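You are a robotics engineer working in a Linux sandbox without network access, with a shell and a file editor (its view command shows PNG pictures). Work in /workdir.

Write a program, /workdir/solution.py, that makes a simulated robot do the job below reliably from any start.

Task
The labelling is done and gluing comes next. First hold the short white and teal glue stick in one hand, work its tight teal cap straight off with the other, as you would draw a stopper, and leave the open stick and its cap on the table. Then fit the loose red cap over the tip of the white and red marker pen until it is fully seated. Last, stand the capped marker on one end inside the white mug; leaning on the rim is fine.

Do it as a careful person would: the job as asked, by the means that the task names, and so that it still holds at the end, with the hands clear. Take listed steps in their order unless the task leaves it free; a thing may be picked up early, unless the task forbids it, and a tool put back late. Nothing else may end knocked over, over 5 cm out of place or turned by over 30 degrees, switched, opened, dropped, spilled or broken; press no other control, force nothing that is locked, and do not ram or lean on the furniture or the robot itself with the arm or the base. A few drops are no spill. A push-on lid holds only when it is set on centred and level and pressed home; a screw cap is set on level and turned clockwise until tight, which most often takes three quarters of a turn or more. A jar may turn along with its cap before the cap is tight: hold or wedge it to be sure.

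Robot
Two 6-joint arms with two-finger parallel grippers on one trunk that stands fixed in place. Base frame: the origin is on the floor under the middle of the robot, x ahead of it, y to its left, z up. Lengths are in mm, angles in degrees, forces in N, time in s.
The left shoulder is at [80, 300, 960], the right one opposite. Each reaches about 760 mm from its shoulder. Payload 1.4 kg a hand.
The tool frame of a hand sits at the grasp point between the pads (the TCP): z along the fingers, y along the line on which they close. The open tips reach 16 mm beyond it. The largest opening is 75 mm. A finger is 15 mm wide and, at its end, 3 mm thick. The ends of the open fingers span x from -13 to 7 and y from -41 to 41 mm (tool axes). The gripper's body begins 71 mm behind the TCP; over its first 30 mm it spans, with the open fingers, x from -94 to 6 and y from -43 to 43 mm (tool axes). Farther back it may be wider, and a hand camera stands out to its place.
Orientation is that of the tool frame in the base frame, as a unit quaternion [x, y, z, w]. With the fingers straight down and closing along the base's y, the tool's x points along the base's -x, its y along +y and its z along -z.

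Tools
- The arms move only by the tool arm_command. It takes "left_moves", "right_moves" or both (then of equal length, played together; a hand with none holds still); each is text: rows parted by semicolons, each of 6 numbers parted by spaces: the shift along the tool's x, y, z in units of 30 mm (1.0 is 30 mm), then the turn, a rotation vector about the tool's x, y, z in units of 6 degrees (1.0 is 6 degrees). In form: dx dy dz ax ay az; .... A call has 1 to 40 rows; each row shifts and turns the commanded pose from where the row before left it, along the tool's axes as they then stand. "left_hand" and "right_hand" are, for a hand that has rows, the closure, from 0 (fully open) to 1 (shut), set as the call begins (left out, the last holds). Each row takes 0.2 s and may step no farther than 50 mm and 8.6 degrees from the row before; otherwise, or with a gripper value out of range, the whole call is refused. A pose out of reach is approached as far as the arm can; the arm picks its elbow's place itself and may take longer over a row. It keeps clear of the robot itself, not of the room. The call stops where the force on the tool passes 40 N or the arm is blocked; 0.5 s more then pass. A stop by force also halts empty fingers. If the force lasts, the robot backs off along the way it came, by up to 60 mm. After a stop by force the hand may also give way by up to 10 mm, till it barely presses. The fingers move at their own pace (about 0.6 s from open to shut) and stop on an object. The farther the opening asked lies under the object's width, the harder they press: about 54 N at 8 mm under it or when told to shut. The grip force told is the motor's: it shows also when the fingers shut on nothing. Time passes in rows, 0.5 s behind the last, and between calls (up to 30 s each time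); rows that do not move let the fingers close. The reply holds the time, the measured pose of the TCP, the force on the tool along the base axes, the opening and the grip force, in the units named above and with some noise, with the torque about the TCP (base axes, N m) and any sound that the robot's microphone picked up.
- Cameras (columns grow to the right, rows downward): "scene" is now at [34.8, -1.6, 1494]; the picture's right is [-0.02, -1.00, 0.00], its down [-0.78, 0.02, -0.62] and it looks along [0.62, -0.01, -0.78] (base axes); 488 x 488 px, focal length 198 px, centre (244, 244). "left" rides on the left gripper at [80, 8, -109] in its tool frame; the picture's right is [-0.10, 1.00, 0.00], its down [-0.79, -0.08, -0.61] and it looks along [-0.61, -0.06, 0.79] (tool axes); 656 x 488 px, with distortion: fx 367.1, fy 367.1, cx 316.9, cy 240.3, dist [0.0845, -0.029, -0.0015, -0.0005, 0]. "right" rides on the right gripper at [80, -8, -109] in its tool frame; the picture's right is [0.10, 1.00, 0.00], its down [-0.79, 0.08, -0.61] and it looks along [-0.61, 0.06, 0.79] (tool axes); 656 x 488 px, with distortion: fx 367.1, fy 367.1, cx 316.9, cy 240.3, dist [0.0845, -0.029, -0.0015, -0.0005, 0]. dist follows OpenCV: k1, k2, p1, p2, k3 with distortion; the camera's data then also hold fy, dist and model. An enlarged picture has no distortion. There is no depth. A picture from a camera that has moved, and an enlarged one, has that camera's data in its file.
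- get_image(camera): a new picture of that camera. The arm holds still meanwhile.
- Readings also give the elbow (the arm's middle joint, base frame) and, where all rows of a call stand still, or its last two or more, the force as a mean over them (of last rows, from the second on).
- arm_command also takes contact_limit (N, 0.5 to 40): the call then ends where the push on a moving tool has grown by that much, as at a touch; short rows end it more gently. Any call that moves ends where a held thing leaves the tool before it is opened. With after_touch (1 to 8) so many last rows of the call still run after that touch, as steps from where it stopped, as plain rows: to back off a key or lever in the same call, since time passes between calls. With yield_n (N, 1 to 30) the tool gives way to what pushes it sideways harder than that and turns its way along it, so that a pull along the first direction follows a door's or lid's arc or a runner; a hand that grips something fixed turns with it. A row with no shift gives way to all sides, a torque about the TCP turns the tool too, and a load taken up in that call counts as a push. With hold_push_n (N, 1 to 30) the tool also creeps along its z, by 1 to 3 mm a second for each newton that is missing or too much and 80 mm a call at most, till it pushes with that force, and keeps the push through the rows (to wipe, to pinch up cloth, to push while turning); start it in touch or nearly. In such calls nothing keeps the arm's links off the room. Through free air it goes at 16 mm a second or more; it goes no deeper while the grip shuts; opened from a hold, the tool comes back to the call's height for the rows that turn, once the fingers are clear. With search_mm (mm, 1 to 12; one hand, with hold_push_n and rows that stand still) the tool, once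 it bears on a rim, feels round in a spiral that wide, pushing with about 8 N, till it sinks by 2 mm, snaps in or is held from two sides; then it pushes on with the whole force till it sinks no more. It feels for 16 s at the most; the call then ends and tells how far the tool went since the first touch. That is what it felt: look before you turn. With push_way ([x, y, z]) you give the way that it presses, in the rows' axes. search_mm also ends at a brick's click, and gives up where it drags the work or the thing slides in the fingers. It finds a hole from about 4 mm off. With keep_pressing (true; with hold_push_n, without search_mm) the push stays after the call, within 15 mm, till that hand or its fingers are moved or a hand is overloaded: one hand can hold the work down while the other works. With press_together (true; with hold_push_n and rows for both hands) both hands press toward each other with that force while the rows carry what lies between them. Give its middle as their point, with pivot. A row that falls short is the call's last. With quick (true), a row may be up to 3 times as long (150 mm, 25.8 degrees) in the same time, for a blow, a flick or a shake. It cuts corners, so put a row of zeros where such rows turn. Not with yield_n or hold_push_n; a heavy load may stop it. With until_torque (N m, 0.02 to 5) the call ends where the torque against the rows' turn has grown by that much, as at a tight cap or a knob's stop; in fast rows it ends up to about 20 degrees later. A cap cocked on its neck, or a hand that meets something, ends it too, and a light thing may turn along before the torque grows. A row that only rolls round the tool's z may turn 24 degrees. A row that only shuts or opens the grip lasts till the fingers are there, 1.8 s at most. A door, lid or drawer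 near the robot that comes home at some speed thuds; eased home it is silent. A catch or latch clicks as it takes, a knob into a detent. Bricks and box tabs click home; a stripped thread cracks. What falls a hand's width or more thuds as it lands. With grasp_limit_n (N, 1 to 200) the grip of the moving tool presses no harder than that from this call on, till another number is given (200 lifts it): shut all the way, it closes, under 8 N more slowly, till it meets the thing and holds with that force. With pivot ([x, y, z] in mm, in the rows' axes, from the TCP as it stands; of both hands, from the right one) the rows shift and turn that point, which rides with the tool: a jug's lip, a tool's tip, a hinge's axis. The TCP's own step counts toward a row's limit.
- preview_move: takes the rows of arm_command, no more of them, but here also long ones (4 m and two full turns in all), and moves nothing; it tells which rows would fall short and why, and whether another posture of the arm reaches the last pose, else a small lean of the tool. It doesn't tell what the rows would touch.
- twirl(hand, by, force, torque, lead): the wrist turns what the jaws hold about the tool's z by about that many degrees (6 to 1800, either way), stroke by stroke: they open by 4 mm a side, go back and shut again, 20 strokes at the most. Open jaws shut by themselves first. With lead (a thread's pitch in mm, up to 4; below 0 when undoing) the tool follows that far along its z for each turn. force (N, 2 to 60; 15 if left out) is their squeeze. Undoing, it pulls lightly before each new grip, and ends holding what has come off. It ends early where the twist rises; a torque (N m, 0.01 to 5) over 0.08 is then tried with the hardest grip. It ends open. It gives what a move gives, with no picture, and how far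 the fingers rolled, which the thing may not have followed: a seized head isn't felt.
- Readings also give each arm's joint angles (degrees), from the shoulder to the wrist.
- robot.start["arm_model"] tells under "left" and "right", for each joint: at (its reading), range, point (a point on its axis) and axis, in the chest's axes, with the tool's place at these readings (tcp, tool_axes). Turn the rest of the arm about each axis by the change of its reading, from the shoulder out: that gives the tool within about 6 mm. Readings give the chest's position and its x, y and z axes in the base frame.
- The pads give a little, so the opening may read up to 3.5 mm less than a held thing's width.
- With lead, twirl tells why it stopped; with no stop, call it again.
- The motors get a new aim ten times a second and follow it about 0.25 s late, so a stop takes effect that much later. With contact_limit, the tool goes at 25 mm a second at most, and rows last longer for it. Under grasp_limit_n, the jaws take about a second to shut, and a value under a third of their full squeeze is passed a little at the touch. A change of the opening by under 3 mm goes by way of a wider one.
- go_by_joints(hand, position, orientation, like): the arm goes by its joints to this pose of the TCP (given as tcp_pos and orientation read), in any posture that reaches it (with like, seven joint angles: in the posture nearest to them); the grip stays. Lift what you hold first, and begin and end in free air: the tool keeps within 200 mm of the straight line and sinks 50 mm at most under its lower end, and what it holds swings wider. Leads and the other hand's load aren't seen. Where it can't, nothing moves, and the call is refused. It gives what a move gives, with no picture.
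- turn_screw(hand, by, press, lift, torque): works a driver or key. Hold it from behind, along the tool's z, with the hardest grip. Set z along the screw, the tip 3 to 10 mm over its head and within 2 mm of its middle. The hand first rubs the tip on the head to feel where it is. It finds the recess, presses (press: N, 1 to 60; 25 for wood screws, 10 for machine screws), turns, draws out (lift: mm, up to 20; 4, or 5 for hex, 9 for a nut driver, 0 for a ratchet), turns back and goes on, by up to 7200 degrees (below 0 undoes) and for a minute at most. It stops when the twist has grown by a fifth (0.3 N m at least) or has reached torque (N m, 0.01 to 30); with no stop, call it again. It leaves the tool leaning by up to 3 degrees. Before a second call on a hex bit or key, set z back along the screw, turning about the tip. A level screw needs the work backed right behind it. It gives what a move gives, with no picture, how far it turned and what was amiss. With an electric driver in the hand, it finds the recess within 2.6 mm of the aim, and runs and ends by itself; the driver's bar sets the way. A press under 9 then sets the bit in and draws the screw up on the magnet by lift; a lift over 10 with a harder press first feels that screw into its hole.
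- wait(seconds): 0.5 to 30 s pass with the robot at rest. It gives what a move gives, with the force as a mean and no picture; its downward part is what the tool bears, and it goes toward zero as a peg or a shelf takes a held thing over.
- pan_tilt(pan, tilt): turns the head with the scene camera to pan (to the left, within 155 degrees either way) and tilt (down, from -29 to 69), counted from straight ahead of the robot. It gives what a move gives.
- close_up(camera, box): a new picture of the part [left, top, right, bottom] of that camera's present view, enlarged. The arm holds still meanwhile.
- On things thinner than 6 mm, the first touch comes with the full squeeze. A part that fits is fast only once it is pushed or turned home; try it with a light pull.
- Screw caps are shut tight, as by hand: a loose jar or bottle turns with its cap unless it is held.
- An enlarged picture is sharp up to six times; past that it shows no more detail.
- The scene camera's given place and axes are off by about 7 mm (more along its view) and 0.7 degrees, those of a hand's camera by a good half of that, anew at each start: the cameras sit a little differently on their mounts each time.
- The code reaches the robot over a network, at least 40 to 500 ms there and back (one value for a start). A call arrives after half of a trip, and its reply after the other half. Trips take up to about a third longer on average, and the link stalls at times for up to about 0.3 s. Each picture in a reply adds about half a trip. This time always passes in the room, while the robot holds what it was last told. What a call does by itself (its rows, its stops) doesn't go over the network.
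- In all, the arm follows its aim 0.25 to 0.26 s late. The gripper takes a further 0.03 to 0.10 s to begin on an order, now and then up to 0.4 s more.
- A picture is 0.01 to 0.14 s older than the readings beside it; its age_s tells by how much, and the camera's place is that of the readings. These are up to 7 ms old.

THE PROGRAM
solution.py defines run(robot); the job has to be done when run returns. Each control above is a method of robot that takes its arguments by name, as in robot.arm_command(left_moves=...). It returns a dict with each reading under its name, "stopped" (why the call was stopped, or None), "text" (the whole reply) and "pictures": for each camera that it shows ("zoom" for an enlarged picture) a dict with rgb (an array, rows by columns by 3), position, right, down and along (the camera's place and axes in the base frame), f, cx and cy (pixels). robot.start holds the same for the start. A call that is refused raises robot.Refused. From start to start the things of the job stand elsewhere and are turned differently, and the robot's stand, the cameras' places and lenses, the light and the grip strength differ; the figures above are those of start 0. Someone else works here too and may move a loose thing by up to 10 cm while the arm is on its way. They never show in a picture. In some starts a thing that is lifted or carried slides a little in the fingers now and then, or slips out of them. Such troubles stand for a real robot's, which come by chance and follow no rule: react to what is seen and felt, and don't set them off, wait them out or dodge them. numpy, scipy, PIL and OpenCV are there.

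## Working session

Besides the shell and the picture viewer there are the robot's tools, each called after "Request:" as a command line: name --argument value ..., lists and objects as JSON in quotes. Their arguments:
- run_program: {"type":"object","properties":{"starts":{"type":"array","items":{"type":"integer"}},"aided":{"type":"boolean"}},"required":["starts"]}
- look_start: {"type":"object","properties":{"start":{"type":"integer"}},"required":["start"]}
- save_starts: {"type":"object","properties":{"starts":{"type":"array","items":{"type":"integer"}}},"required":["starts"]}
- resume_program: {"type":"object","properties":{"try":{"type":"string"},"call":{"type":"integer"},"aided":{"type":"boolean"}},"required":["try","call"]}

Start 0 reads:
clock: 0.0
left_tcp_pos: [305.7, 302.4, 1033.3]
left_orientation: [-0.001, 1.0, 0.003, 0.001]
left_wrist_force: [0.6, 0.8, -0.1]
left_wrist_torque: [0.02, 0.01, 0.0]
left_finger_gap: 75.0
left_gripper_force: 0.0
left_joint angles: [-0.3, 4.8, 0.0, 87.4, 87.7, 90.3, -0.2]
left_elbow: [101.9, 300.2, 1223.0]
right_tcp_pos: [247.8, -470.5, 1033.3]
right_orientation: [0.002, 1.0, -0.006, 0.001]
right_wrist_force: [0.1, 0.6, 0.4]
right_wrist_torque: [-0.01, 0.02, -0.02]
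right_finger_gap: 75.0
right_gripper_force: 0.0
right_joint angles: [-36.0, 4.1, 0.0, 88.2, 87.2, 90.6, -35.9]
right_elbow: [91.1, -323.1, 1223.1]
chest position: [-0.1, -0.1, 960.0]
chest axes: [[1.0, -0.0002, 0.0], [0.0002, 1.0, 0.0], [0.0, 0.0, 1.0]]
head pan, tilt: [-1.1, 51.4]
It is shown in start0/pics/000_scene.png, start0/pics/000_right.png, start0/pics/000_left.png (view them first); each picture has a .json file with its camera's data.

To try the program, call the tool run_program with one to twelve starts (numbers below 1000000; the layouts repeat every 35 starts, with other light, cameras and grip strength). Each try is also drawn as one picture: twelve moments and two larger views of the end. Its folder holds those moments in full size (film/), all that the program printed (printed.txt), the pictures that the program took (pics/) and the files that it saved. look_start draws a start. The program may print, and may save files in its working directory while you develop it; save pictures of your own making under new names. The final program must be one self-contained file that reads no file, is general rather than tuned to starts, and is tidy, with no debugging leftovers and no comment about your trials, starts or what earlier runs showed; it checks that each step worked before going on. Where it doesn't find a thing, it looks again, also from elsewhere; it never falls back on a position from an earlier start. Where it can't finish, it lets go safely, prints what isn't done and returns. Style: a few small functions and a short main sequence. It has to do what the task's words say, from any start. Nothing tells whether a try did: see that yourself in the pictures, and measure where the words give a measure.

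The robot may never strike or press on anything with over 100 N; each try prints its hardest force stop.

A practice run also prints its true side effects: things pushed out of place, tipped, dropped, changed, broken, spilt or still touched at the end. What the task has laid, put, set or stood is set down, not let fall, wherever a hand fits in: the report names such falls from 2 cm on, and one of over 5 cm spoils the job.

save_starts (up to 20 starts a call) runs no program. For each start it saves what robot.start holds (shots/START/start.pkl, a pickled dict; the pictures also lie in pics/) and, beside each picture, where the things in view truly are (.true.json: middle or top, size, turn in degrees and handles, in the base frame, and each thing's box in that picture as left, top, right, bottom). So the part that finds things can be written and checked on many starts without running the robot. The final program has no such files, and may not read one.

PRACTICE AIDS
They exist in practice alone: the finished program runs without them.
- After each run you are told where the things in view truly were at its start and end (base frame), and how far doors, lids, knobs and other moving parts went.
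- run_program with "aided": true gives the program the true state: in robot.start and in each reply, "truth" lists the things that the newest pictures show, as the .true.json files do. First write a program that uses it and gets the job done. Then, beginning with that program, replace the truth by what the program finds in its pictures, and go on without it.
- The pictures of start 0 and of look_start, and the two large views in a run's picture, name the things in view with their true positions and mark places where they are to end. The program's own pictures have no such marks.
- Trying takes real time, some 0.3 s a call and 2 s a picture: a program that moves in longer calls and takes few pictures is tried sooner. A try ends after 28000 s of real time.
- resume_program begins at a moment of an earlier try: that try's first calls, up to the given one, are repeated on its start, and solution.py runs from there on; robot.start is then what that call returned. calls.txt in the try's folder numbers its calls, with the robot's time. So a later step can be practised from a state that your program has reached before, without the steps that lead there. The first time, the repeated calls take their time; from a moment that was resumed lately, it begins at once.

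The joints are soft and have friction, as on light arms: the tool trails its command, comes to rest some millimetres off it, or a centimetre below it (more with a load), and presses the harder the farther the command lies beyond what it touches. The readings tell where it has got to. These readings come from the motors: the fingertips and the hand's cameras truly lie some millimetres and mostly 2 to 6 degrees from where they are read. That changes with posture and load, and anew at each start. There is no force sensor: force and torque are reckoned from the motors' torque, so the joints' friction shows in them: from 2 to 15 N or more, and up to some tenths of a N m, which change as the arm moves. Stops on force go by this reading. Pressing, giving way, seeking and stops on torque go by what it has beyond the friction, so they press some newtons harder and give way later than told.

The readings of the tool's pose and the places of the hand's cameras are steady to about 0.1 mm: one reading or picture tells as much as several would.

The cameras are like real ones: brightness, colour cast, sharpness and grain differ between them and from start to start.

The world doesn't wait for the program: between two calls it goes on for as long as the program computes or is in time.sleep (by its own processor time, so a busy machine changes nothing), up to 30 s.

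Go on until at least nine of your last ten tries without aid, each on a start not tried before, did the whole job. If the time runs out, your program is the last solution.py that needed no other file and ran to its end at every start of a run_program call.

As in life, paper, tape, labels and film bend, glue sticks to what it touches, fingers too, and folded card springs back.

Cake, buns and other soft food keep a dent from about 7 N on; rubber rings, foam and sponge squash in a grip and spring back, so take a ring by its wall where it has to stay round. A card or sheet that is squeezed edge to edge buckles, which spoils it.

```bash
cd /workdir; ls -laR . | head -50; for f in start0/pics/*.json; do echo $f; cat $f; echo; done; nproc; free -g; python3 -V
```

```text
.:
total 16
drwxr-xr-x  4 agent agent 4096 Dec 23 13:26 .
drwxr-xr-x 22 root  root  4096 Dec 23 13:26 ..
drwxr-xr-x  2 agent agent 4096 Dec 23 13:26 pics
drwxr-xr-x  3 agent agent 4096 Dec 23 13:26 start0

./pics:
total 8
drwxr-xr-x 2 agent agent 4096 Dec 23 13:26 .
drwxr-xr-x 4 agent agent 4096 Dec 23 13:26 ..

./start0:
total 12
drwxr-xr-x 3 agent agent 4096 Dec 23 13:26 .
drwxr-xr-x 4 agent agent 4096 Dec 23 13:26 ..
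drwxr-xr-x 2 agent agent 4096 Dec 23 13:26 pics

./start0/pics:
total 1248
drwxr-xr-x 2 agent agent   4096 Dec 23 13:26 .
drwxr-xr-x 3 agent agent   4096 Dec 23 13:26 ..
-rw-r--r-- 1 agent agent    276 Jan  1  1970 000_left.json
-rw-r--r-- 1 agent agent 464054 Jan  1  1970 000_left.png
-rw-r--r-- 1 agent agent    277 Jan  1  1970 000_right.json
-rw-r--r-- 1 agent agent 441768 Jan  1  1970 000_right.png
-rw-r--r-- 1 agent agent    194 Jan  1  1970 000_scene.json
-rw-r--r-- 1 agent agent 347974 Jan  1  1970 000_scene.png
start0/pics/000_left.json
{"position": [225.6, 308.8, 1142.9], "right": [0.0959, 0.9954, 0.0034], "down": [0.7864, -0.0778, 0.6127], "along": [0.6101, -0.0561, -0.7903], "f": 367.1, "cx": 316.9, "cy": 240.3, "fy": 367.1, "dist": [0.0845, -0.029, -0.0015, -0.0005, 0], "model": "radial", "age_s": 0.039}
start0/pics/000_right.json
{"position": [166.5, -477.0, 1141.6], "right": [-0.0943, 0.9955, -0.0152], "down": [0.7863, 0.0838, 0.6121], "along": [0.6105, 0.0457, -0.7907], "f": 367.1, "cx": 316.9, "cy": 240.3, "fy": 367.1, "dist": [0.0845, -0.029, -0.0015, -0.0005, 0], "model": "radial", "age_s": 0.021}
start0/pics/000_scene.json
{"position": [34.8, -1.6, 1494.0], "right": [-0.0195, -0.9998, 0.0], "down": [-0.781, 0.0152, -0.6244], "along": [0.6242, -0.0122, -0.7811], "f": 198.5, "cx": 244.0, "cy": 244.0, "age_s": 0.018}
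2
               total        used        free      shared  buff/cache   available
Mem:               3           0           3           0           0           3
Swap:              0           0           0
Python 3.13.15
```

View /workdir/start0/pics/000_scene.png

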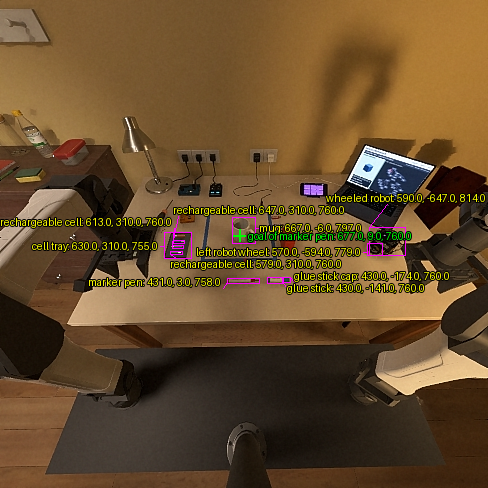

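View /workdir/start0/pics/000_right.png

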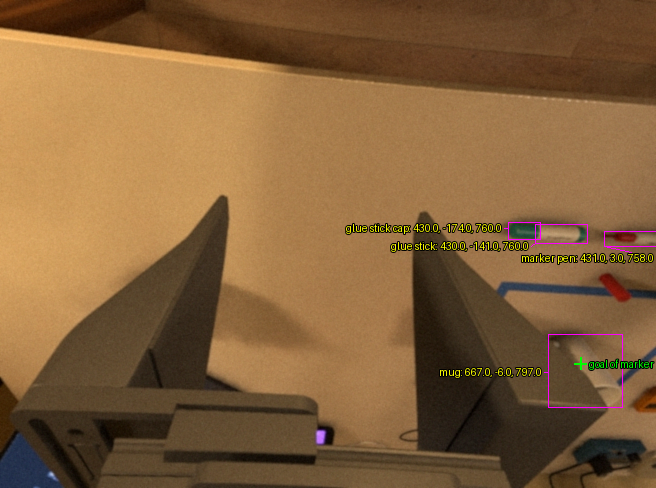

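View /workdir/start0/pics/000_left.png

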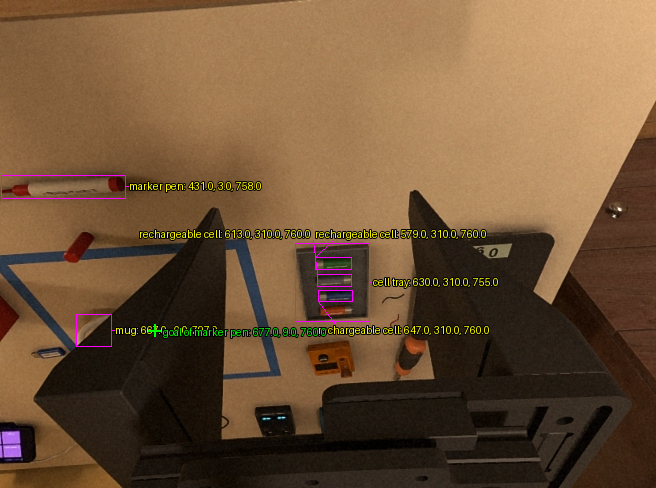

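Request:
save_starts --starts '[0,1,2,3,4,5,6,7,8,9,10,11,12,13,14,15,16,17,18,19]'

```text
shots/0: start.pkl, pics/000_scene.true.json, pics/000_right.true.json, pics/000_left.true.json
shots/1: start.pkl, pics/000_scene.true.json, pics/000_right.true.json, pics/000_left.true.json
shots/2: start.pkl, pics/000_scene.true.json, pics/000_right.true.json, pics/000_left.true.json
shots/3: start.pkl, pics/000_scene.true.json, pics/000_right.true.json, pics/000_left.true.json
shots/4: start.pkl, pics/000_scene.true.json, pics/000_right.true.json, pics/000_left.true.json
shots/5: start.pkl, pics/000_scene.true.json, pics/000_right.true.json, pics/000_left.true.json
shots/6: start.pkl, pics/000_scene.true.json, pics/000_right.true.json, pics/000_left.true.json
shots/7: start.pkl, pics/000_scene.true.json, pics/000_right.true.json, pics/000_left.true.json
shots/8: start.pkl, pics/000_scene.true.json, pics/000_right.true.json, pics/000_left.true.json
shots/9: start.pkl, pics/000_scene.true.json, pics/000_right.true.json, pics/000_left.true.json
shots/10: start.pkl, pics/000_scene.true.json, pics/000_right.true.json, pics/000_left.true.json
shots/11: start.pkl, pics/000_scene.true.json, pics/000_right.true.json, pics/000_left.true.json
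shots/12: start.pkl, pics/000_scene.true.json, pics/000_right.true.json, pics/000_left.true.json
shots/13: start.pkl, pics/000_scene.true.json, pics/000_right.true.json, pics/000_left.true.json
shots/14: start.pkl, pics/000_scene.true.json, pics/000_right.true.json, pics/000_left.true.json
shots/15: start.pkl, pics/000_scene.true.json, pics/000_right.true.json, pics/000_left.true.json
shots/16: start.pkl, pics/000_scene.true.json, pics/000_right.true.json, pics/000_left.true.json
shots/17: start.pkl, pics/000_scene.true.json, pics/000_right.true.json, pics/000_left.true.json
shots/18: start.pkl, pics/000_scene.true.json, pics/000_right.true.json, pics/000_left.true.json
shots/19: start.pkl, pics/000_scene.true.json, pics/000_right.true.json, pics/000_left.true.json
```

Request:
save_starts --starts '[20,21,22,23,24,25,26,27,28,29,30,31,32,33,34,35,36]'

```text
shots/20: start.pkl, pics/000_scene.true.json, pics/000_right.true.json, pics/000_left.true.json
shots/21: start.pkl, pics/000_scene.true.json, pics/000_right.true.json, pics/000_left.true.json
shots/22: start.pkl, pics/000_scene.true.json, pics/000_right.true.json, pics/000_left.true.json
shots/23: start.pkl, pics/000_scene.true.json, pics/000_right.true.json, pics/000_left.true.json
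shots/24: start.pkl, pics/000_scene.true.json, pics/000_right.true.json, pics/000_left.true.json
shots/25: start.pkl, pics/000_scene.true.json, pics/000_right.true.json, pics/000_left.true.json
shots/26: start.pkl, pics/000_scene.true.json, pics/000_right.true.json, pics/000_left.true.json
shots/27: start.pkl, pics/000_scene.true.json, pics/000_right.true.json, pics/000_left.true.json
shots/28: start.pkl, pics/000_scene.true.json, pics/000_right.true.json, pics/000_left.true.json
shots/29: start.pkl, pics/000_scene.true.json, pics/000_right.true.json, pics/000_left.true.json
shots/30: start.pkl, pics/000_scene.true.json, pics/000_right.true.json, pics/000_left.true.json
shots/31: start.pkl, pics/000_scene.true.json, pics/000_right.true.json, pics/000_left.true.json
shots/32: start.pkl, pics/000_scene.true.json, pics/000_right.true.json, pics/000_left.true.json
shots/33: start.pkl, pics/000_scene.true.json, pics/000_right.true.json, pics/000_left.true.json
shots/34: start.pkl, pics/000_scene.true.json, pics/000_right.true.json, pics/000_left.true.json
shots/35: start.pkl, pics/000_scene.true.json, pics/000_right.true.json, pics/000_left.true.json
shots/36: start.pkl, pics/000_scene.true.json, pics/000_right.true.json, pics/000_left.true.json
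```

```bash
cd /workdir; ls shots/0 shots/0/pics; for f in shots/0/pics/*.true.json; do echo $f; cat $f; echo; done; python3 -c "
import pickle
d=pickle.load(open('shots/0/start.pkl','rb'))
for k,v in d.items():
    if k=='pictures':
        for c,p in v.items(): print(c,{a:(b if a!='rgb' else b.shape) for a,b in p.items()})
    else: print(k,':',v)
"; pip list 2>/dev/null
```

```text
shots/0:
pics
start.pkl

shots/0/pics:
000_left.json
000_left.png
000_left.true.json
000_right.json
000_right.png
000_right.true.json
000_scene.json
000_scene.png
000_scene.true.json
shots/0/pics/000_left.true.json
{"time_s": 0.0, "things": [{"name": "glue stick", "centre": [430.0, -141.0, 760.0], "size": [21.0, 21.0, 82.0], "yaw": 0.0, "tilt": 90, "foot_top_z": [750.0, 771.0]}, {"name": "marker pen", "centre": [431.0, 3.0, 758.0], "size": [17.0, 17.0, 134.0], "yaw": 0.0, "tilt": 90, "foot_top_z": [748.0, 768.0], "box": [1, 175, 125, 198]}, {"name": "mug", "centre": [667.0, -6.0, 797.0], "size": [116.0, 78.0, 95.0], "yaw": -126.0, "tilt": 0, "foot_top_z": [750.0, 845.0], "handles": [[635.0, -49.0, 805.0]], "box": [76, 314, 111, 346]}, {"name": "rechargeable cell", "centre": [579.0, 310.0, 760.0], "size": [50.0, 14.0, 14.0], "yaw": -90.0, "tilt": 0, "foot_top_z": [753.0, 767.0], "box": [315, 257, 351, 269]}, {"name": "rechargeable cell", "centre": [613.0, 310.0, 760.0], "size": [50.0, 14.0, 14.0], "yaw": 90.0, "tilt": 0, "foot_top_z": [753.0, 767.0], "box": [317, 274, 351, 286]}, {"name": "left robot wheel", "centre": [570.0, -594.0, 779.0], "moves": "turns", "axis": [-0.64, 0.77, 0.0], "pivot": [570.0, -594.0, 779.0], "now": -0.0, "shut_open": [0.0, 360.0]}, {"name": "cell tray", "centre": [630.0, 310.0, 755.0], "size": [101.0, 151.0, 10.0], "yaw": -90.0, "tilt": 0, "foot_top_z": [750.0,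 760.0], "box": [295, 243, 369, 321]}, {"name": "glue stick cap", "centre": [430.0, -174.0, 760.0], "size": [21.0, 21.0, 28.0], "yaw": 0.0, "tilt": 90, "foot_top_z": [750.0, 771.0]}, {"name": "rechargeable cell", "centre": [647.0, 310.0, 760.0], "size": [50.0, 14.0, 14.0], "yaw": -90.0, "tilt": 0, "foot_top_z": [753.0, 767.0], "box": [318, 290, 352, 301]}, {"name": "wheeled robot", "centre": [590.0, -647.0, 814.0], "size": [118.0, 88.0, 127.0], "yaw": -140.0, "tilt": 0, "foot_top_z": [750.0, 877.0]}]}
shots/0/pics/000_right.true.json
{"time_s": 0.0, "things": [{"name": "glue stick", "centre": [430.0, -141.0, 760.0], "size": [21.0, 21.0, 82.0], "yaw": 0.0, "tilt": 90, "foot_top_z": [750.0, 771.0], "box": [535, 224, 587, 243]}, {"name": "marker pen", "centre": [431.0, 3.0, 758.0], "size": [17.0, 17.0, 134.0], "yaw": 0.0, "tilt": 90, "foot_top_z": [748.0, 768.0], "box": [604, 231, 658, 246]}, {"name": "mug", "centre": [667.0, -6.0, 797.0], "size": [116.0, 78.0, 95.0], "yaw": -126.0, "tilt": 0, "foot_top_z": [750.0, 845.0], "handles": [[635.0, -49.0, 805.0]], "box": [548, 334, 622, 407]}, {"name": "rechargeable cell", "centre": [579.0, 310.0, 760.0], "size": [50.0, 14.0, 14.0], "yaw": -90.0, "tilt": 0, "foot_top_z": [753.0, 767.0]}, {"name": "rechargeable cell", "centre": [613.0, 310.0, 760.0], "size": [50.0, 14.0, 14.0], "yaw": 90.0, "tilt": 0, "foot_top_z": [753.0, 767.0]}, {"name": "left robot wheel", "centre": [570.0, -594.0, 779.0], "moves": "turns", "axis": [-0.64, 0.77, 0.0], "pivot": [570.0, -594.0, 779.0], "now": -0.0, "shut_open": [0.0, 360.0]}, {"name": "cell tray", "centre": [630.0, 310.0, 755.0], "size": [101.0, 151.0, 10.0], "yaw": -90.0, "tilt": 0, "foot_top_z": [750.0, 760.0]}, {"name": "glue stick cap", "centre": [430.0, -174.0, 760.0], "size": [21.0, 21.0,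 28.0], "yaw": 0.0, "tilt": 90, "foot_top_z": [750.0, 771.0], "box": [508, 222, 540, 239]}, {"name": "rechargeable cell", "centre": [647.0, 310.0, 760.0], "size": [50.0, 14.0, 14.0], "yaw": -90.0, "tilt": 0, "foot_top_z": [753.0, 767.0]}, {"name": "wheeled robot", "centre": [590.0, -647.0, 814.0], "size": [118.0, 88.0, 127.0], "yaw": -140.0, "tilt": 0, "foot_top_z": [750.0, 877.0]}]}
shots/0/pics/000_scene.true.json
{"time_s": 0.0, "things": [{"name": "glue stick", "centre": [430.0, -141.0, 760.0], "size": [21.0, 21.0, 82.0], "yaw": 0.0, "tilt": 90, "foot_top_z": [750.0, 771.0], "box": [267, 277, 283, 283]}, {"name": "marker pen", "centre": [431.0, 3.0, 758.0], "size": [17.0, 17.0, 134.0], "yaw": 0.0, "tilt": 90, "foot_top_z": [748.0, 768.0], "box": [227, 278, 259, 283]}, {"name": "mug", "centre": [667.0, -6.0, 797.0], "size": [116.0, 78.0, 95.0], "yaw": -126.0, "tilt": 0, "foot_top_z": [750.0, 845.0], "handles": [[635.0, -49.0, 805.0]], "box": [232, 217, 255, 243]}, {"name": "rechargeable cell", "centre": [579.0, 310.0, 760.0], "size": [50.0, 14.0, 14.0], "yaw": -90.0, "tilt": 0, "foot_top_z": [753.0, 767.0], "box": [170, 251, 182, 254]}, {"name": "rechargeable cell", "centre": [613.0, 310.0, 760.0], "size": [50.0, 14.0, 14.0], "yaw": 90.0, "tilt": 0, "foot_top_z": [753.0, 767.0], "box": [172, 245, 183, 248]}, {"name": "left robot wheel", "centre": [570.0, -594.0, 779.0], "moves": "turns", "axis": [-0.64, 0.77, 0.0], "pivot": [570.0, -594.0, 779.0], "now": -0.0, "shut_open": [0.0, 360.0], "box": [367, 243, 382, 255]}, {"name": "cell tray", "centre": [630.0, 310.0, 755.0], "size": [101.0, 151.0, 10.0], "yaw": -90.0, "tilt": 0, "foot_top_z": [750.0, 760.0], "box": [164, 232, 191, 258]}, {"name": "glue stick cap", "centre": [430.0, -174.0, 760.0], "size": [21.0, 21.0, 28.0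], "yaw": 0.0, "tilt": 90, "foot_top_z": [750.0, 771.0], "box": [282, 277, 290, 282]}, {"name": "rechargeable cell", "centre": [647.0, 310.0, 760.0], "size": [50.0, 14.0, 14.0], "yaw": -90.0, "tilt": 0, "foot_top_z": [753.0, 767.0], "box": [173, 240, 184, 243]}, {"name": "wheeled robot", "centre": [590.0, -647.0, 814.0], "size": [118.0, 88.0, 127.0], "yaw": -140.0, "tilt": 0, "foot_top_z": [750.0, 877.0], "box": [369, 227, 405, 255]}]}
stopped : None
text : clock: 0.0
left_tcp_pos: [305.7, 302.4, 1033.3]
left_orientation: [-0.001, 1.0, 0.003, 0.001]
left_wrist_force: [0.6, 0.8, -0.1]
left_wrist_torque: [0.02, 0.01, 0.0]
left_finger_gap: 75.0
left_gripper_force: 0.0
left_joint angles: [-0.3, 4.8, 0.0, 87.4, 87.7, 90.3, -0.2]
left_elbow: [101.9, 300.2, 1223.0]
right_tcp_pos: [247.8, -470.5, 1033.3]
right_orientation: [0.002, 1.0, -0.006, 0.001]
right_wrist_force: [0.1, 0.6, 0.4]
right_wrist_torque: [-0.01, 0.02, -0.02]
right_finger_gap: 75.0
right_gripper_force: 0.0
right_joint angles: [-36.0, 4.1, 0.0, 88.2, 87.2, 90.6, -35.9]
right_elbow: [91.1, -323.1, 1223.1]
chest position: [-0.1, -0.1, 960.0]
chest axes: [[1.0, -0.0002, 0.0], [0.0002, 1.0, 0.0], [0.0, 0.0, 1.0]]
head pan, tilt: [-1.1, 51.4]
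clock : 0.0
left_tcp_pos : [305.7, 302.4, 1033.3]
left_orientation : [-0.001, 1.0, 0.003, 0.001]
left_wrist_force : [0.6, 0.8, -0.1]
left_wrist_torque : [0.02, 0.01, 0.0]
left_finger_gap : 75.0
left_gripper_force : 0.0
left_joint angles : [-0.3, 4.8, 0.0, 87.4, 87.7, 90.3, -0.2]
left_elbow : [101.9, 300.2, 1223.0]
right_tcp_pos : [247.8, -470.5, 1033.3]
right_orientation : [0.002, 1.0, -0.006, 0.001]
right_wrist_force : [0.1, 0.6, 0.4]
right_wrist_torque : [-0.01, 0.02, -0.02]
right_finger_gap : 75.0
right_gripper_force : 0.0
right_joint angles : [-36.0, 4.1, 0.0, 88.2, 87.2, 90.6, -35.9]
right_elbow : [91.1, -323.1, 1223.1]
chest position : [-0.1, -0.1, 960.0]
chest axes : [[1.0, -0.0002, 0.0], [0.0002, 1.0, 0.0], [0.0, 0.0, 1.0]]
head pan, tilt : [-1.1, 51.4]
scene {'position': array([  34.8,   -1.6, 1494. ]), 'right': array([-0.0195, -0.9998,  0.    ]), 'down': array([-0.781 ,  0.0152, -0.6244]), 'along': array([ 0.6242, -0.0122, -0.7811]), 'f': 198.5, 'cx': 244.0, 'cy': 244.0, 'age_s': 0.018, 'rgb': (488, 488, 3)}
right {'position': array([ 166.5, -477. , 1141.6]), 'right': array([-0.0943,  0.9955, -0.0152]), 'down': array([0.7863, 0.0838, 0.6121]), 'along': array([ 0.6105,  0.0457, -0.7907]), 'f': 367.1, 'cx': 316.9, 'cy': 240.3, 'fy': 367.1, 'dist': array([ 0.0845, -0.029 , -0.0015, -0.0005,  0.    ]), 'model': 'radial', 'age_s': 0.021, 'rgb': (488, 656, 3)}
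left {'position': array([ 225.6,  308.8, 1142.9]), 'right': array([0.0959, 0.9954, 0.0034]), 'down': array([ 0.7864, -0.0778,  0.6127]), 'along': array([ 0.6101, -0.0561, -0.7903]), 'f': 367.1, 'cx': 316.9, 'cy': 240.3, 'fy': 367.1, 'dist': array([ 0.0845, -0.029 , -0.0015, -0.0005,  0.    ]), 'model': 'radial', 'age_s': 0.039, 'rgb': (488, 656, 3)}
arm_model : {'left': {'at': [-0.31, 4.78, 0.0, 87.41, 87.71, 90.31, -0.21], 'range': [[-148.0, 173.0], [-88.0, 118.0], [0.0, 0.0], [2.0, 175.0], [-88.0, 88.0], [2.0, 178.0], [-118.0, 118.0]], 'point': [[60.0, 300.0, -40.9], [80.0, 300.1, 0.0], [80.0, 300.1, 0.0], [102.0, 300.2, 263.1], [349.1, 301.5, 313.7], [388.7, 301.8, 239.8], [349.3, 301.8, 204.4]], 'axis': [[0.0, 0.0, -1.0], [-0.0054, 1.0, 0.0], [0.0, 0.0, 0.0], [-0.0054, 1.0, 0.0], [-0.0054, 1.0, 0.0], [1.0, 0.0054, 0.0018], [-0.0018, -0.0054, 1.0]], 'slides': [False, False, False, False, False, False, False], 'tcp': [305.5, 302.4, 73.3], 'tool_axes': [[-1.0, -0.0018, -0.0018], [-0.0018, 1.0, 0.0054], [0.0018, 0.0054, -1.0]]}, 'right': {'at': [-36.03, 4.06, 0.0, 88.17, 87.24, 90.55, -35.86], 'range': [[-148.0, 173.0], [-88.0, 118.0], [0.0, 0.0], [2.0, 175.0], [-88.0, 88.0], [2.0, 178.0], [-118.0, 118.0]], 'point': [[60.0, -300.0, -40.9], [76.2, -311.7, 0.0], [76.2, -311.7, 0.0], [91.3, -322.8, 263.3], [291.2, -468.1, 313.7], [323.7, -491.8, 240.1], [291.8, -469.0, 204.4]], 'axis': [[0.0, 0.0, 1.0], [0.5883, 0.8087, 0.0], [0.0, 0.0, 0.0], [0.5883, 0.8087, 0.0], [0.5883, 0.8087, 0.0], [-0.8086, 0.5882, -0.009], [0.0017, -0.0131, -0.9999]], 'slides': [False, False, False, False, False, False, False], 'tcp': [248.0, -470.6, 73.4], 'tool_axes': [[-1.0, 0.003, -0.0017], [0.0031, 0.9999, -0.0131], [0.0017, -0.0131, -0.9999]]}}
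```

```bash
cd /workdir; python3 -c "
import json,pickle
for s in range(37):
    t=json.load(open(f'shots/{s}/pics/000_scene.true.json'))['things']
    d=pickle.load(open(f'shots/{s}/start.pkl','rb'))
    o=[]
    for x in t:
        if x['name'] in('glue stick','marker pen','mug','glue stick cap'):
            o.append((x['name'][-6:],[int(a) for a in x['centre']],[int(a) for a in x['size']],x['yaw']))
    print(s,sorted(o), d['chest position'], d['left_tcp_pos'],d['right_tcp_pos'])
    print('     ',sorted(set(x['name'] for x in t)-{'glue stick','marker pen','mug','glue stick cap'}))
"; python3 -c "
import cv2,scipy,numpy,PIL;print(cv2.__version__,scipy.__version__,numpy.__version__,PIL.__version__)
import matplotlib"
```

```text
0 [(' stick', [430, -141, 760], [21, 21, 82], 0.0), ('ck cap', [430, -174, 760], [21, 21, 28], 0.0), ('er pen', [431, 3, 758], [17, 17, 134], 0.0), ('mug', [667, -6, 797], [116, 78, 95], -126.0)] [-0.1, -0.1, 960.0] [305.7, 302.4, 1033.3] [247.8, -470.5, 1033.3]
      ['cell tray', 'left robot wheel', 'rechargeable cell', 'wheeled robot']
1 [(' stick', [380, -141, 760], [21, 21, 82], 0.0), ('ck cap', [380, -174, 760], [21, 21, 28], 0.0), ('er pen', [381, 3, 758], [17, 17, 134], 0.0), ('mug', [669, 55, 797], [116, 78, 95], 133.0)] [-0.1, 0.1, 960.1] [397.6, 301.5, 884.6] [398.8, -302.9, 884.3]
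      ['cell tray', 'left robot wheel', 'marker pen cap', 'obstacle block', 'rechargeable cell', 'scale', 'scale tare button', 'wire offcut']
2 [(' stick', [430, -41, 760], [21, 21, 82], 0.0), ('ck cap', [430, -74, 760], [21, 21, 28], 0.0), ('er pen', [431, 103, 758], [17, 17, 134], 0.0), ('mug', [705, 103, 797], [116, 78, 95], 21.0)] [0.2, -0.1, 960.0] [230.2, 148.9, 1034.1] [399.4, -299.7, 884.4]
      ['blue usb stick', 'left robot wheel', 'marker pen cap', 'obstacle block', 'wheeled robot']
3 [(' stick', [480, -91, 760], [21, 21, 82], 0.0), ('ck cap', [480, -124, 760], [21, 21, 28], 0.0), ('er pen', [481, 53, 758], [17, 17, 134], 0.0), ('mug', [741, 123, 797], [116, 78, 95], -150.0)] [-0.0, -0.1, 959.8] [393.4, 302.7, 890.2] [394.4, -300.8, 884.6]
      ['cell tray', 'left robot wheel', 'marker pen cap', 'obstacle block', 'rechargeable cell', 'scale', 'wheeled robot']
4 [(' stick', [480, -141, 760], [21, 21, 82], 0.0), ('ck cap', [480, -174, 760], [21, 21, 28], 0.0), ('er pen', [481, 3, 758], [17, 17, 134], 0.0), ('mug', [720, 53, 797], [116, 78, 95], -176.0)] [-0.1, 0.0, 960.0] [397.9, 302.0, 885.6] [398.0, -299.5, 884.3]
      ['blue usb stick', 'cell tray', 'left robot wheel', 'marker pen cap', 'obstacle block', 'rechargeable cell', 'scale', 'wheeled robot']
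5 [(' stick', [430, -91, 760], [21, 21, 82], 0.0), ('ck cap', [430, -124, 760], [21, 21, 28], 0.0), ('er pen', [431, 53, 758], [17, 17, 134], 0.0), ('mug', [639, 130, 797], [116, 78, 95], -22.0)] [0.1, -0.1, 960.0] [235.6, 135.2, 1034.6] [396.8, -302.4, 884.6]
      ['blue usb stick', 'left robot wheel', 'marker pen cap', 'obstacle block', 'wheeled robot']
6 [(' stick', [480, -91, 760], [21, 21, 82], 0.0), ('ck cap', [480, -124, 760], [21, 21, 28], 0.0), ('er pen', [481, 53, 758], [17, 17, 134], 0.0), ('mug', [782, 126, 797], [116, 78, 95], 77.0)] [0.0, 0.0, 960.3] [236.2, 139.3, 1034.5] [397.4, -299.8, 884.5]
      ['left robot wheel', 'marker pen cap', 'obstacle block', 'wheeled robot']
7 [(' stick', [530, -91, 760], [21, 21, 82], 0.0), ('ck cap', [530, -124, 760], [21, 21, 28], 0.0), ('er pen', [531, 53, 758], [17, 17, 134], 0.0), ('mug', [748, -15, 797], [116, 78, 95], -103.0)] [-0.0, -0.1, 960.1] [397.2, 299.3, 884.6] [397.6, -303.0, 883.4]
      ['cell tray', 'left robot wheel', 'marker pen cap', 'obstacle block', 'rechargeable cell', 'wheeled robot']
8 [(' stick', [480, -141, 760], [21, 21, 82], 0.0), ('ck cap', [480, -174, 760], [21, 21, 28], 0.0), ('er pen', [481, 3, 758], [17, 17, 134], 0.0), ('mug', [716, 48, 797], [116, 78, 95], -175.0)] [-0.1, 0.1, 960.0] [398.3, 303.2, 885.7] [397.2, -302.6, 884.6]
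      ['blue usb stick', 'cell tray', 'left robot wheel', 'marker pen cap', 'obstacle block', 'rechargeable cell', 'scale', 'wheeled robot']
9 [(' stick', [480, 9, 760], [21, 21, 82], 0.0), ('ck cap', [480, -24, 760], [21, 21, 28], 0.0), ('er pen', [481, 153, 758], [17, 17, 134], 0.0), ('mug', [697, 148, 797], [116, 78, 95], 89.0)] [-0.2, 0.1, 960.0] [265.3, 201.3, 1034.1] [397.3, -297.9, 884.1]
      ['marker pen cap', 'obstacle block', 'wheeled robot']
10 [(' stick', [480, -91, 760], [21, 21, 82], 0.0), ('ck cap', [480, -124, 760], [21, 21, 28], 0.0), ('er pen', [481, 53, 758], [17, 17, 134], 0.0), ('mug', [694, 144, 797], [116, 78, 95], 164.0)] [0.0, -0.0, 960.0] [396.5, 300.8, 884.7] [394.2, -301.6, 884.7]
      ['cell tray', 'left robot wheel', 'marker pen cap', 'obstacle block', 'rechargeable cell', 'scale', 'wheeled robot']
11 [(' stick', [380, -91, 760], [21, 21, 82], 0.0), ('ck cap', [380, -124, 760], [21, 21, 28], 0.0), ('er pen', [381, 53, 758], [17, 17, 134], 0.0), ('mug', [645, -6, 797], [116, 78, 95], -70.0)] [0.0, -0.3, 959.8] [396.4, 298.8, 884.7] [397.9, -299.8, 884.6]
      ['blue usb stick', 'cell tray', 'left robot wheel', 'marker pen cap', 'obstacle block', 'rechargeable cell', 'scale', 'scale tare button', 'wheeled robot']
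12 [(' stick', [380, -141, 760], [21, 21, 82], 0.0), ('ck cap', [380, -174, 760], [21, 21, 28], 0.0), ('er pen', [381, 3, 758], [17, 17, 134], 0.0), ('mug', [685, -42, 797], [116, 78, 95], 84.0)] [-0.1, 0.1, 960.1] [396.6, 300.6, 885.4] [397.5, -299.5, 884.6]
      ['blue usb stick', 'cell tester', 'cell tray', 'marker pen cap', 'obstacle block', 'rechargeable cell', 'red usb stick', 'scale', 'scale tare button']
13 [(' stick', [480, 9, 760], [21, 21, 82], 0.0), ('ck cap', [480, -24, 760], [21, 21, 28], 0.0), ('er pen', [481, 153, 758], [17, 17, 134], 0.0), ('mug', [812, 198, 797], [116, 78, 95], -175.0)] [0.0, -0.1, 959.8] [267.6, 200.1, 1033.6] [398.6, -299.6, 883.7]
      ['marker pen cap', 'obstacle block', 'robot power switch', 'wheeled robot']
14 [(' stick', [430, 9, 760], [21, 21, 82], 0.0), ('ck cap', [430, -24, 760], [21, 21, 28], 0.0), ('er pen', [431, 153, 758], [17, 17, 134], 0.0), ('mug', [621, 103, 797], [116, 78, 95], 113.0)] [-0.1, -0.1, 960.1] [241.3, 140.9, 1030.1] [393.6, -298.1, 884.6]
      ['left robot wheel', 'marker pen cap', 'obstacle block', 'robot power switch', 'wheeled robot']
15 [(' stick', [430, -41, 760], [21, 21, 82], 0.0), ('ck cap', [430, -74, 760], [21, 21, 28], 0.0), ('er pen', [431, 103, 758], [17, 17, 134], 0.0), ('mug', [676, 182, 797], [116, 78, 95], 41.0)] [-0.0, 0.0, 960.0] [397.2, 300.8, 885.6] [397.7, -299.6, 884.6]
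      ['blue usb stick', 'cell tray', 'left robot wheel', 'marker pen cap', 'obstacle block', 'rechargeable cell', 'scale', 'scale tare button', 'wheeled robot']
16 [(' stick', [480, -191, 760], [21, 21, 82], 0.0), ('ck cap', [480, -224, 760], [21, 21, 28], 0.0), ('er pen', [481, -47, 758], [17, 17, 134], 0.0), ('mug', [744, 5, 797], [116, 78, 95], 162.0)] [-0.0, 0.0, 959.9] [398.7, 297.2, 885.0] [397.2, -299.7, 884.6]
      ['blue usb stick', 'cell tray', 'left robot wheel', 'marker pen cap', 'obstacle block', 'rechargeable cell', 'scale', 'wire offcut']
17 [(' stick', [430, -41, 760], [21, 21, 82], 0.0), ('ck cap', [430, -74, 760], [21, 21, 28], 0.0), ('er pen', [431, 103, 758], [17, 17, 134], 0.0), ('mug', [724, 164, 797], [116, 78, 95], -91.0)] [-0.0, 0.1, 959.9] [393.5, 298.9, 890.0] [398.1, -300.8, 884.7]
      ['blue usb stick', 'cell tray', 'left robot wheel', 'marker pen cap', 'obstacle block', 'rechargeable cell', 'scale', 'scale tare button', 'wheeled robot']
18 [(' stick', [480, -41, 760], [21, 21, 82], 0.0), ('ck cap', [480, -74, 760], [21, 21, 28], 0.0), ('er pen', [481, 103, 758], [17, 17, 134], 0.0), ('mug', [678, 77, 797], [116, 78, 95], 80.0)] [-0.0, -0.2, 960.0] [398.6, 302.0, 885.6] [398.0, -299.8, 884.6]
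      ['cell tray', 'left robot wheel', 'marker pen cap', 'obstacle block', 'rechargeable cell', 'scale tare button', 'wheeled robot']
19 [(' stick', [430, -41, 760], [21, 21, 82], 0.0), ('ck cap', [430, -74, 760], [21, 21, 28], 0.0), ('er pen', [431, 103, 758], [17, 17, 134], 0.0), ('mug', [777, 167, 797], [116, 78, 95], 61.0)] [-0.1, 0.0, 960.2] [398.3, 299.6, 886.1] [398.5, -301.0, 884.8]
      ['blue usb stick', 'cell tester', 'cell tray', 'left robot wheel', 'marker pen cap', 'obstacle block', 'rechargeable cell', 'scale', 'scale tare button', 'wheeled robot']
20 [(' stick', [380, -141, 760], [21, 21, 82], 0.0), ('ck cap', [380, -174, 760], [21, 21, 28], 0.0), ('er pen', [381, 3, 758], [17, 17, 134], 0.0), ('mug', [709, -11, 797], [116, 78, 95], 75.0)] [-0.0, -0.1, 959.9] [397.6, 303.1, 884.5] [399.2, -299.6, 884.6]
      ['blue usb stick', 'cell tray', 'marker pen cap', 'obstacle block', 'rechargeable cell', 'scale', 'scale tare button', 'wire offcut']
21 [(' stick', [430, -41, 760], [21, 21, 82], 0.0), ('ck cap', [430, -74, 760], [21, 21, 28], 0.0), ('er pen', [431, 103, 758], [17, 17, 134], 0.0), ('mug', [649, 162, 797], [116, 78, 95], -137.0)] [-0.1, 0.0, 960.0] [236.5, 139.8, 1034.4] [396.7, -297.0, 884.5]
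      ['left robot wheel', 'marker pen cap', 'obstacle block', 'robot power switch', 'wheeled robot']
22 [(' stick', [380, -91, 760], [21, 21, 82], 0.0), ('ck cap', [380, -124, 760], [21, 21, 28], 0.0), ('er pen', [381, 53, 758], [17, 17, 134], 0.0), ('mug', [611, 76, 797], [116, 78, 95], -88.0)] [0.1, -0.0, 960.1] [397.6, 299.4, 885.6] [396.8, -302.6, 884.6]
      ['blue usb stick', 'cell tray', 'left robot wheel', 'marker pen cap', 'obstacle block', 'rechargeable cell', 'scale', 'scale tare button', 'wheeled robot']
23 [(' stick', [430, 9, 760], [21, 21, 82], 0.0), ('ck cap', [430, -24, 760], [21, 21, 28], 0.0), ('er pen', [431, 153, 758], [17, 17, 134], 0.0), ('mug', [757, 157, 797], [116, 78, 95], 9.0)] [0.1, -0.0, 960.0] [270.0, 198.9, 1034.3] [393.9, -300.3, 884.4]
      ['left robot wheel', 'marker pen cap', 'obstacle block', 'wheeled robot']
24 [(' stick', [380, -41, 760], [21, 21, 82], 0.0), ('ck cap', [380, -74, 760], [21, 21, 28], 0.0), ('er pen', [381, 103, 758], [17, 17, 134], 0.0), ('mug', [729, 100, 797], [116, 78, 95], -25.0)] [0.1, 0.1, 959.9] [397.4, 297.9, 884.8] [397.2, -300.3, 884.3]
      ['blue usb stick', 'cell tester', 'cell tray', 'left robot wheel', 'marker pen cap', 'obstacle block', 'rechargeable cell', 'red usb stick', 'scale', 'scale tare button', 'wheeled robot']
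25 [(' stick', [480, -141, 760], [21, 21, 82], 0.0), ('er pen', [481, 3, 758], [17, 17, 134], 0.0), ('mug', [739, -36, 797], [116, 78, 95], -101.0)] [-0.0, -0.2, 959.9] [306.4, 301.8, 1033.3] [247.3, -471.8, 1033.5]
      ['rechargeable cell']
26 [(' stick', [480, -91, 760], [21, 21, 82], 0.0), ('ck cap', [480, -124, 760], [21, 21, 28], 0.0), ('er pen', [481, 53, 758], [17, 17, 134], 0.0), ('mug', [691, 97, 797], [116, 78, 95], 62.0)] [-0.1, -0.0, 960.1] [393.9, 298.3, 889.5] [398.3, -299.6, 884.7]
      ['cell tray', 'left robot wheel', 'marker pen cap', 'obstacle block', 'rechargeable cell', 'scale', 'wheeled robot']
27 [(' stick', [430, 9, 760], [21, 21, 82], 0.0), ('ck cap', [430, -24, 760], [21, 21, 28], 0.0), ('er pen', [431, 153, 758], [17, 17, 134], 0.0), ('mug', [748, 219, 797], [116, 78, 95], 160.0)] [0.0, 0.0, 960.0] [394.0, 302.9, 887.7] [399.0, -300.5, 884.4]
      ['cell tray', 'marker pen cap', 'obstacle block', 'robot power switch', 'wheeled robot']
28 [(' stick', [480, -191, 760], [21, 21, 82], 0.0), ('er pen', [481, -47, 758], [17, 17, 134], 0.0), ('mug', [694, -3, 797], [116, 78, 95], 139.0)] [-0.2, 0.0, 960.0] [305.6, 300.1, 1033.7] [235.0, -483.3, 1033.6]
      ['rechargeable cell', 'scale tare button']
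29 [(' stick', [480, -191, 760], [21, 21, 82], 0.0), ('er pen', [481, -47, 758], [17, 17, 134], 0.0), ('mug', [775, -47, 797], [116, 78, 95], -72.0)] [-0.0, 0.2, 960.1] [305.1, 300.3, 1033.1] [234.3, -484.1, 1033.7]
      ['rechargeable cell', 'scale tare button']
30 [(' stick', [480, -141, 760], [21, 21, 82], 0.0), ('ck cap', [480, -174, 760], [21, 21, 28], 0.0), ('er pen', [481, 3, 758], [17, 17, 134], 0.0), ('mug', [746, 49, 797], [116, 78, 95], 38.0)] [0.1, 0.3, 960.1] [397.8, 299.5, 885.6] [393.8, -302.7, 884.5]
      ['blue usb stick', 'cell tray', 'left robot wheel', 'marker pen cap', 'obstacle block', 'rechargeable cell', 'scale', 'wheeled robot']
31 [(' stick', [430, 9, 760], [21, 21, 82], 0.0), ('ck cap', [430, -24, 760], [21, 21, 28], 0.0), ('er pen', [431, 153, 758], [17, 17, 134], 0.0), ('mug', [776, 184, 797], [116, 78, 95], 6.0)] [-0.0, -0.1, 960.1] [268.5, 200.5, 1034.3] [398.0, -297.2, 884.4]
      ['left robot wheel', 'marker pen cap', 'obstacle block', 'robot power switch', 'wheeled robot']
32 [(' stick', [380, -41, 760], [21, 21, 82], 0.0), ('ck cap', [380, -74, 760], [21, 21, 28], 0.0), ('er pen', [381, 103, 758], [17, 17, 134], 0.0), ('mug', [614, 92, 797], [116, 78, 95], -89.0)] [-0.0, 0.1, 960.0] [397.2, 301.1, 886.7] [394.3, -300.0, 884.8]
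      ['blue usb stick', 'cell tester', 'cell tray', 'left robot wheel', 'marker pen cap', 'obstacle block', 'rechargeable cell', 'red usb stick', 'scale', 'wheeled robot', 'wire offcut']
33 [(' stick', [430, -41, 760], [21, 21, 82], 0.0), ('ck cap', [430, -74, 760], [21, 21, 28], 0.0), ('er pen', [431, 103, 758], [17, 17, 134], 0.0), ('mug', [704, 52, 797], [116, 78, 95], 87.0)] [0.0, 0.1, 960.2] [397.9, 300.2, 886.0] [398.0, -299.6, 884.4]
      ['blue usb stick', 'cell tester', 'cell tray', 'left robot wheel', 'marker pen cap', 'obstacle block', 'scale', 'wheeled robot']
34 [(' stick', [430, -91, 760], [21, 21, 82], 0.0), ('ck cap', [430, -124, 760], [21, 21, 28], 0.0), ('er pen', [431, 53, 758], [17, 17, 134], 0.0), ('mug', [747, 60, 797], [116, 78, 95], 84.0)] [-0.1, -0.0, 960.0] [236.2, 138.2, 1034.4] [398.7, -299.5, 885.0]
      ['left robot wheel', 'marker pen cap', 'obstacle block', 'wheeled robot']
35 [(' stick', [430, -141, 760], [21, 21, 82], 0.0), ('ck cap', [430, -174, 760], [21, 21, 28], 0.0), ('er pen', [431, 3, 758], [17, 17, 134], 0.0), ('mug', [667, -6, 797], [116, 78, 95], -126.0)] [0.1, -0.0, 960.1] [305.5, 300.2, 1033.5] [247.9, -470.7, 1033.4]
      ['cell tray', 'left robot wheel', 'rechargeable cell', 'wheeled robot']
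36 [(' stick', [380, -141, 760], [21, 21, 82], 0.0), ('ck cap', [380, -174, 760], [21, 21, 28], 0.0), ('er pen', [381, 3, 758], [17, 17, 134], 0.0), ('mug', [669, 55, 797], [116, 78, 95], 133.0)] [-0.1, 0.0, 960.1] [397.5, 300.7, 884.5] [399.0, -300.0, 884.4]
      ['cell tray', 'left robot wheel', 'marker pen cap', 'obstacle block', 'rechargeable cell', 'scale', 'scale tare button', 'wire offcut']
4.12.0 1.16.1 2.3.5 12.3.0Traceback (most recent call last):
  File "<string>", line 3, in <module>
    import matplotlib
ModuleNotFoundError: No module named 'matplotlib'
```

```bash
cd /workdir; mkdir -p v; python3 -c "
import cv2,numpy as np
for k in range(3):
    ims=[]
    for s in range(k*12,k*12+12):
        im=cv2.imread(f'shots/{s}/pics/000_scene.png')[170:330,124:364]
        im=cv2.resize(im,None,fx=2.4,fy=2.4,interpolation=cv2.INTER_CUBIC)
        cv2.putText(im,str(s),(5,20),0,0.7,(0,255,0),2)
        ims.append(im)
    cv2.imwrite(f'v/sheet{k}.png',np.vstack([np.hstack(ims[i*3:i*3+3]) for i in range(4)]))
"
```

```text
(no output)
```

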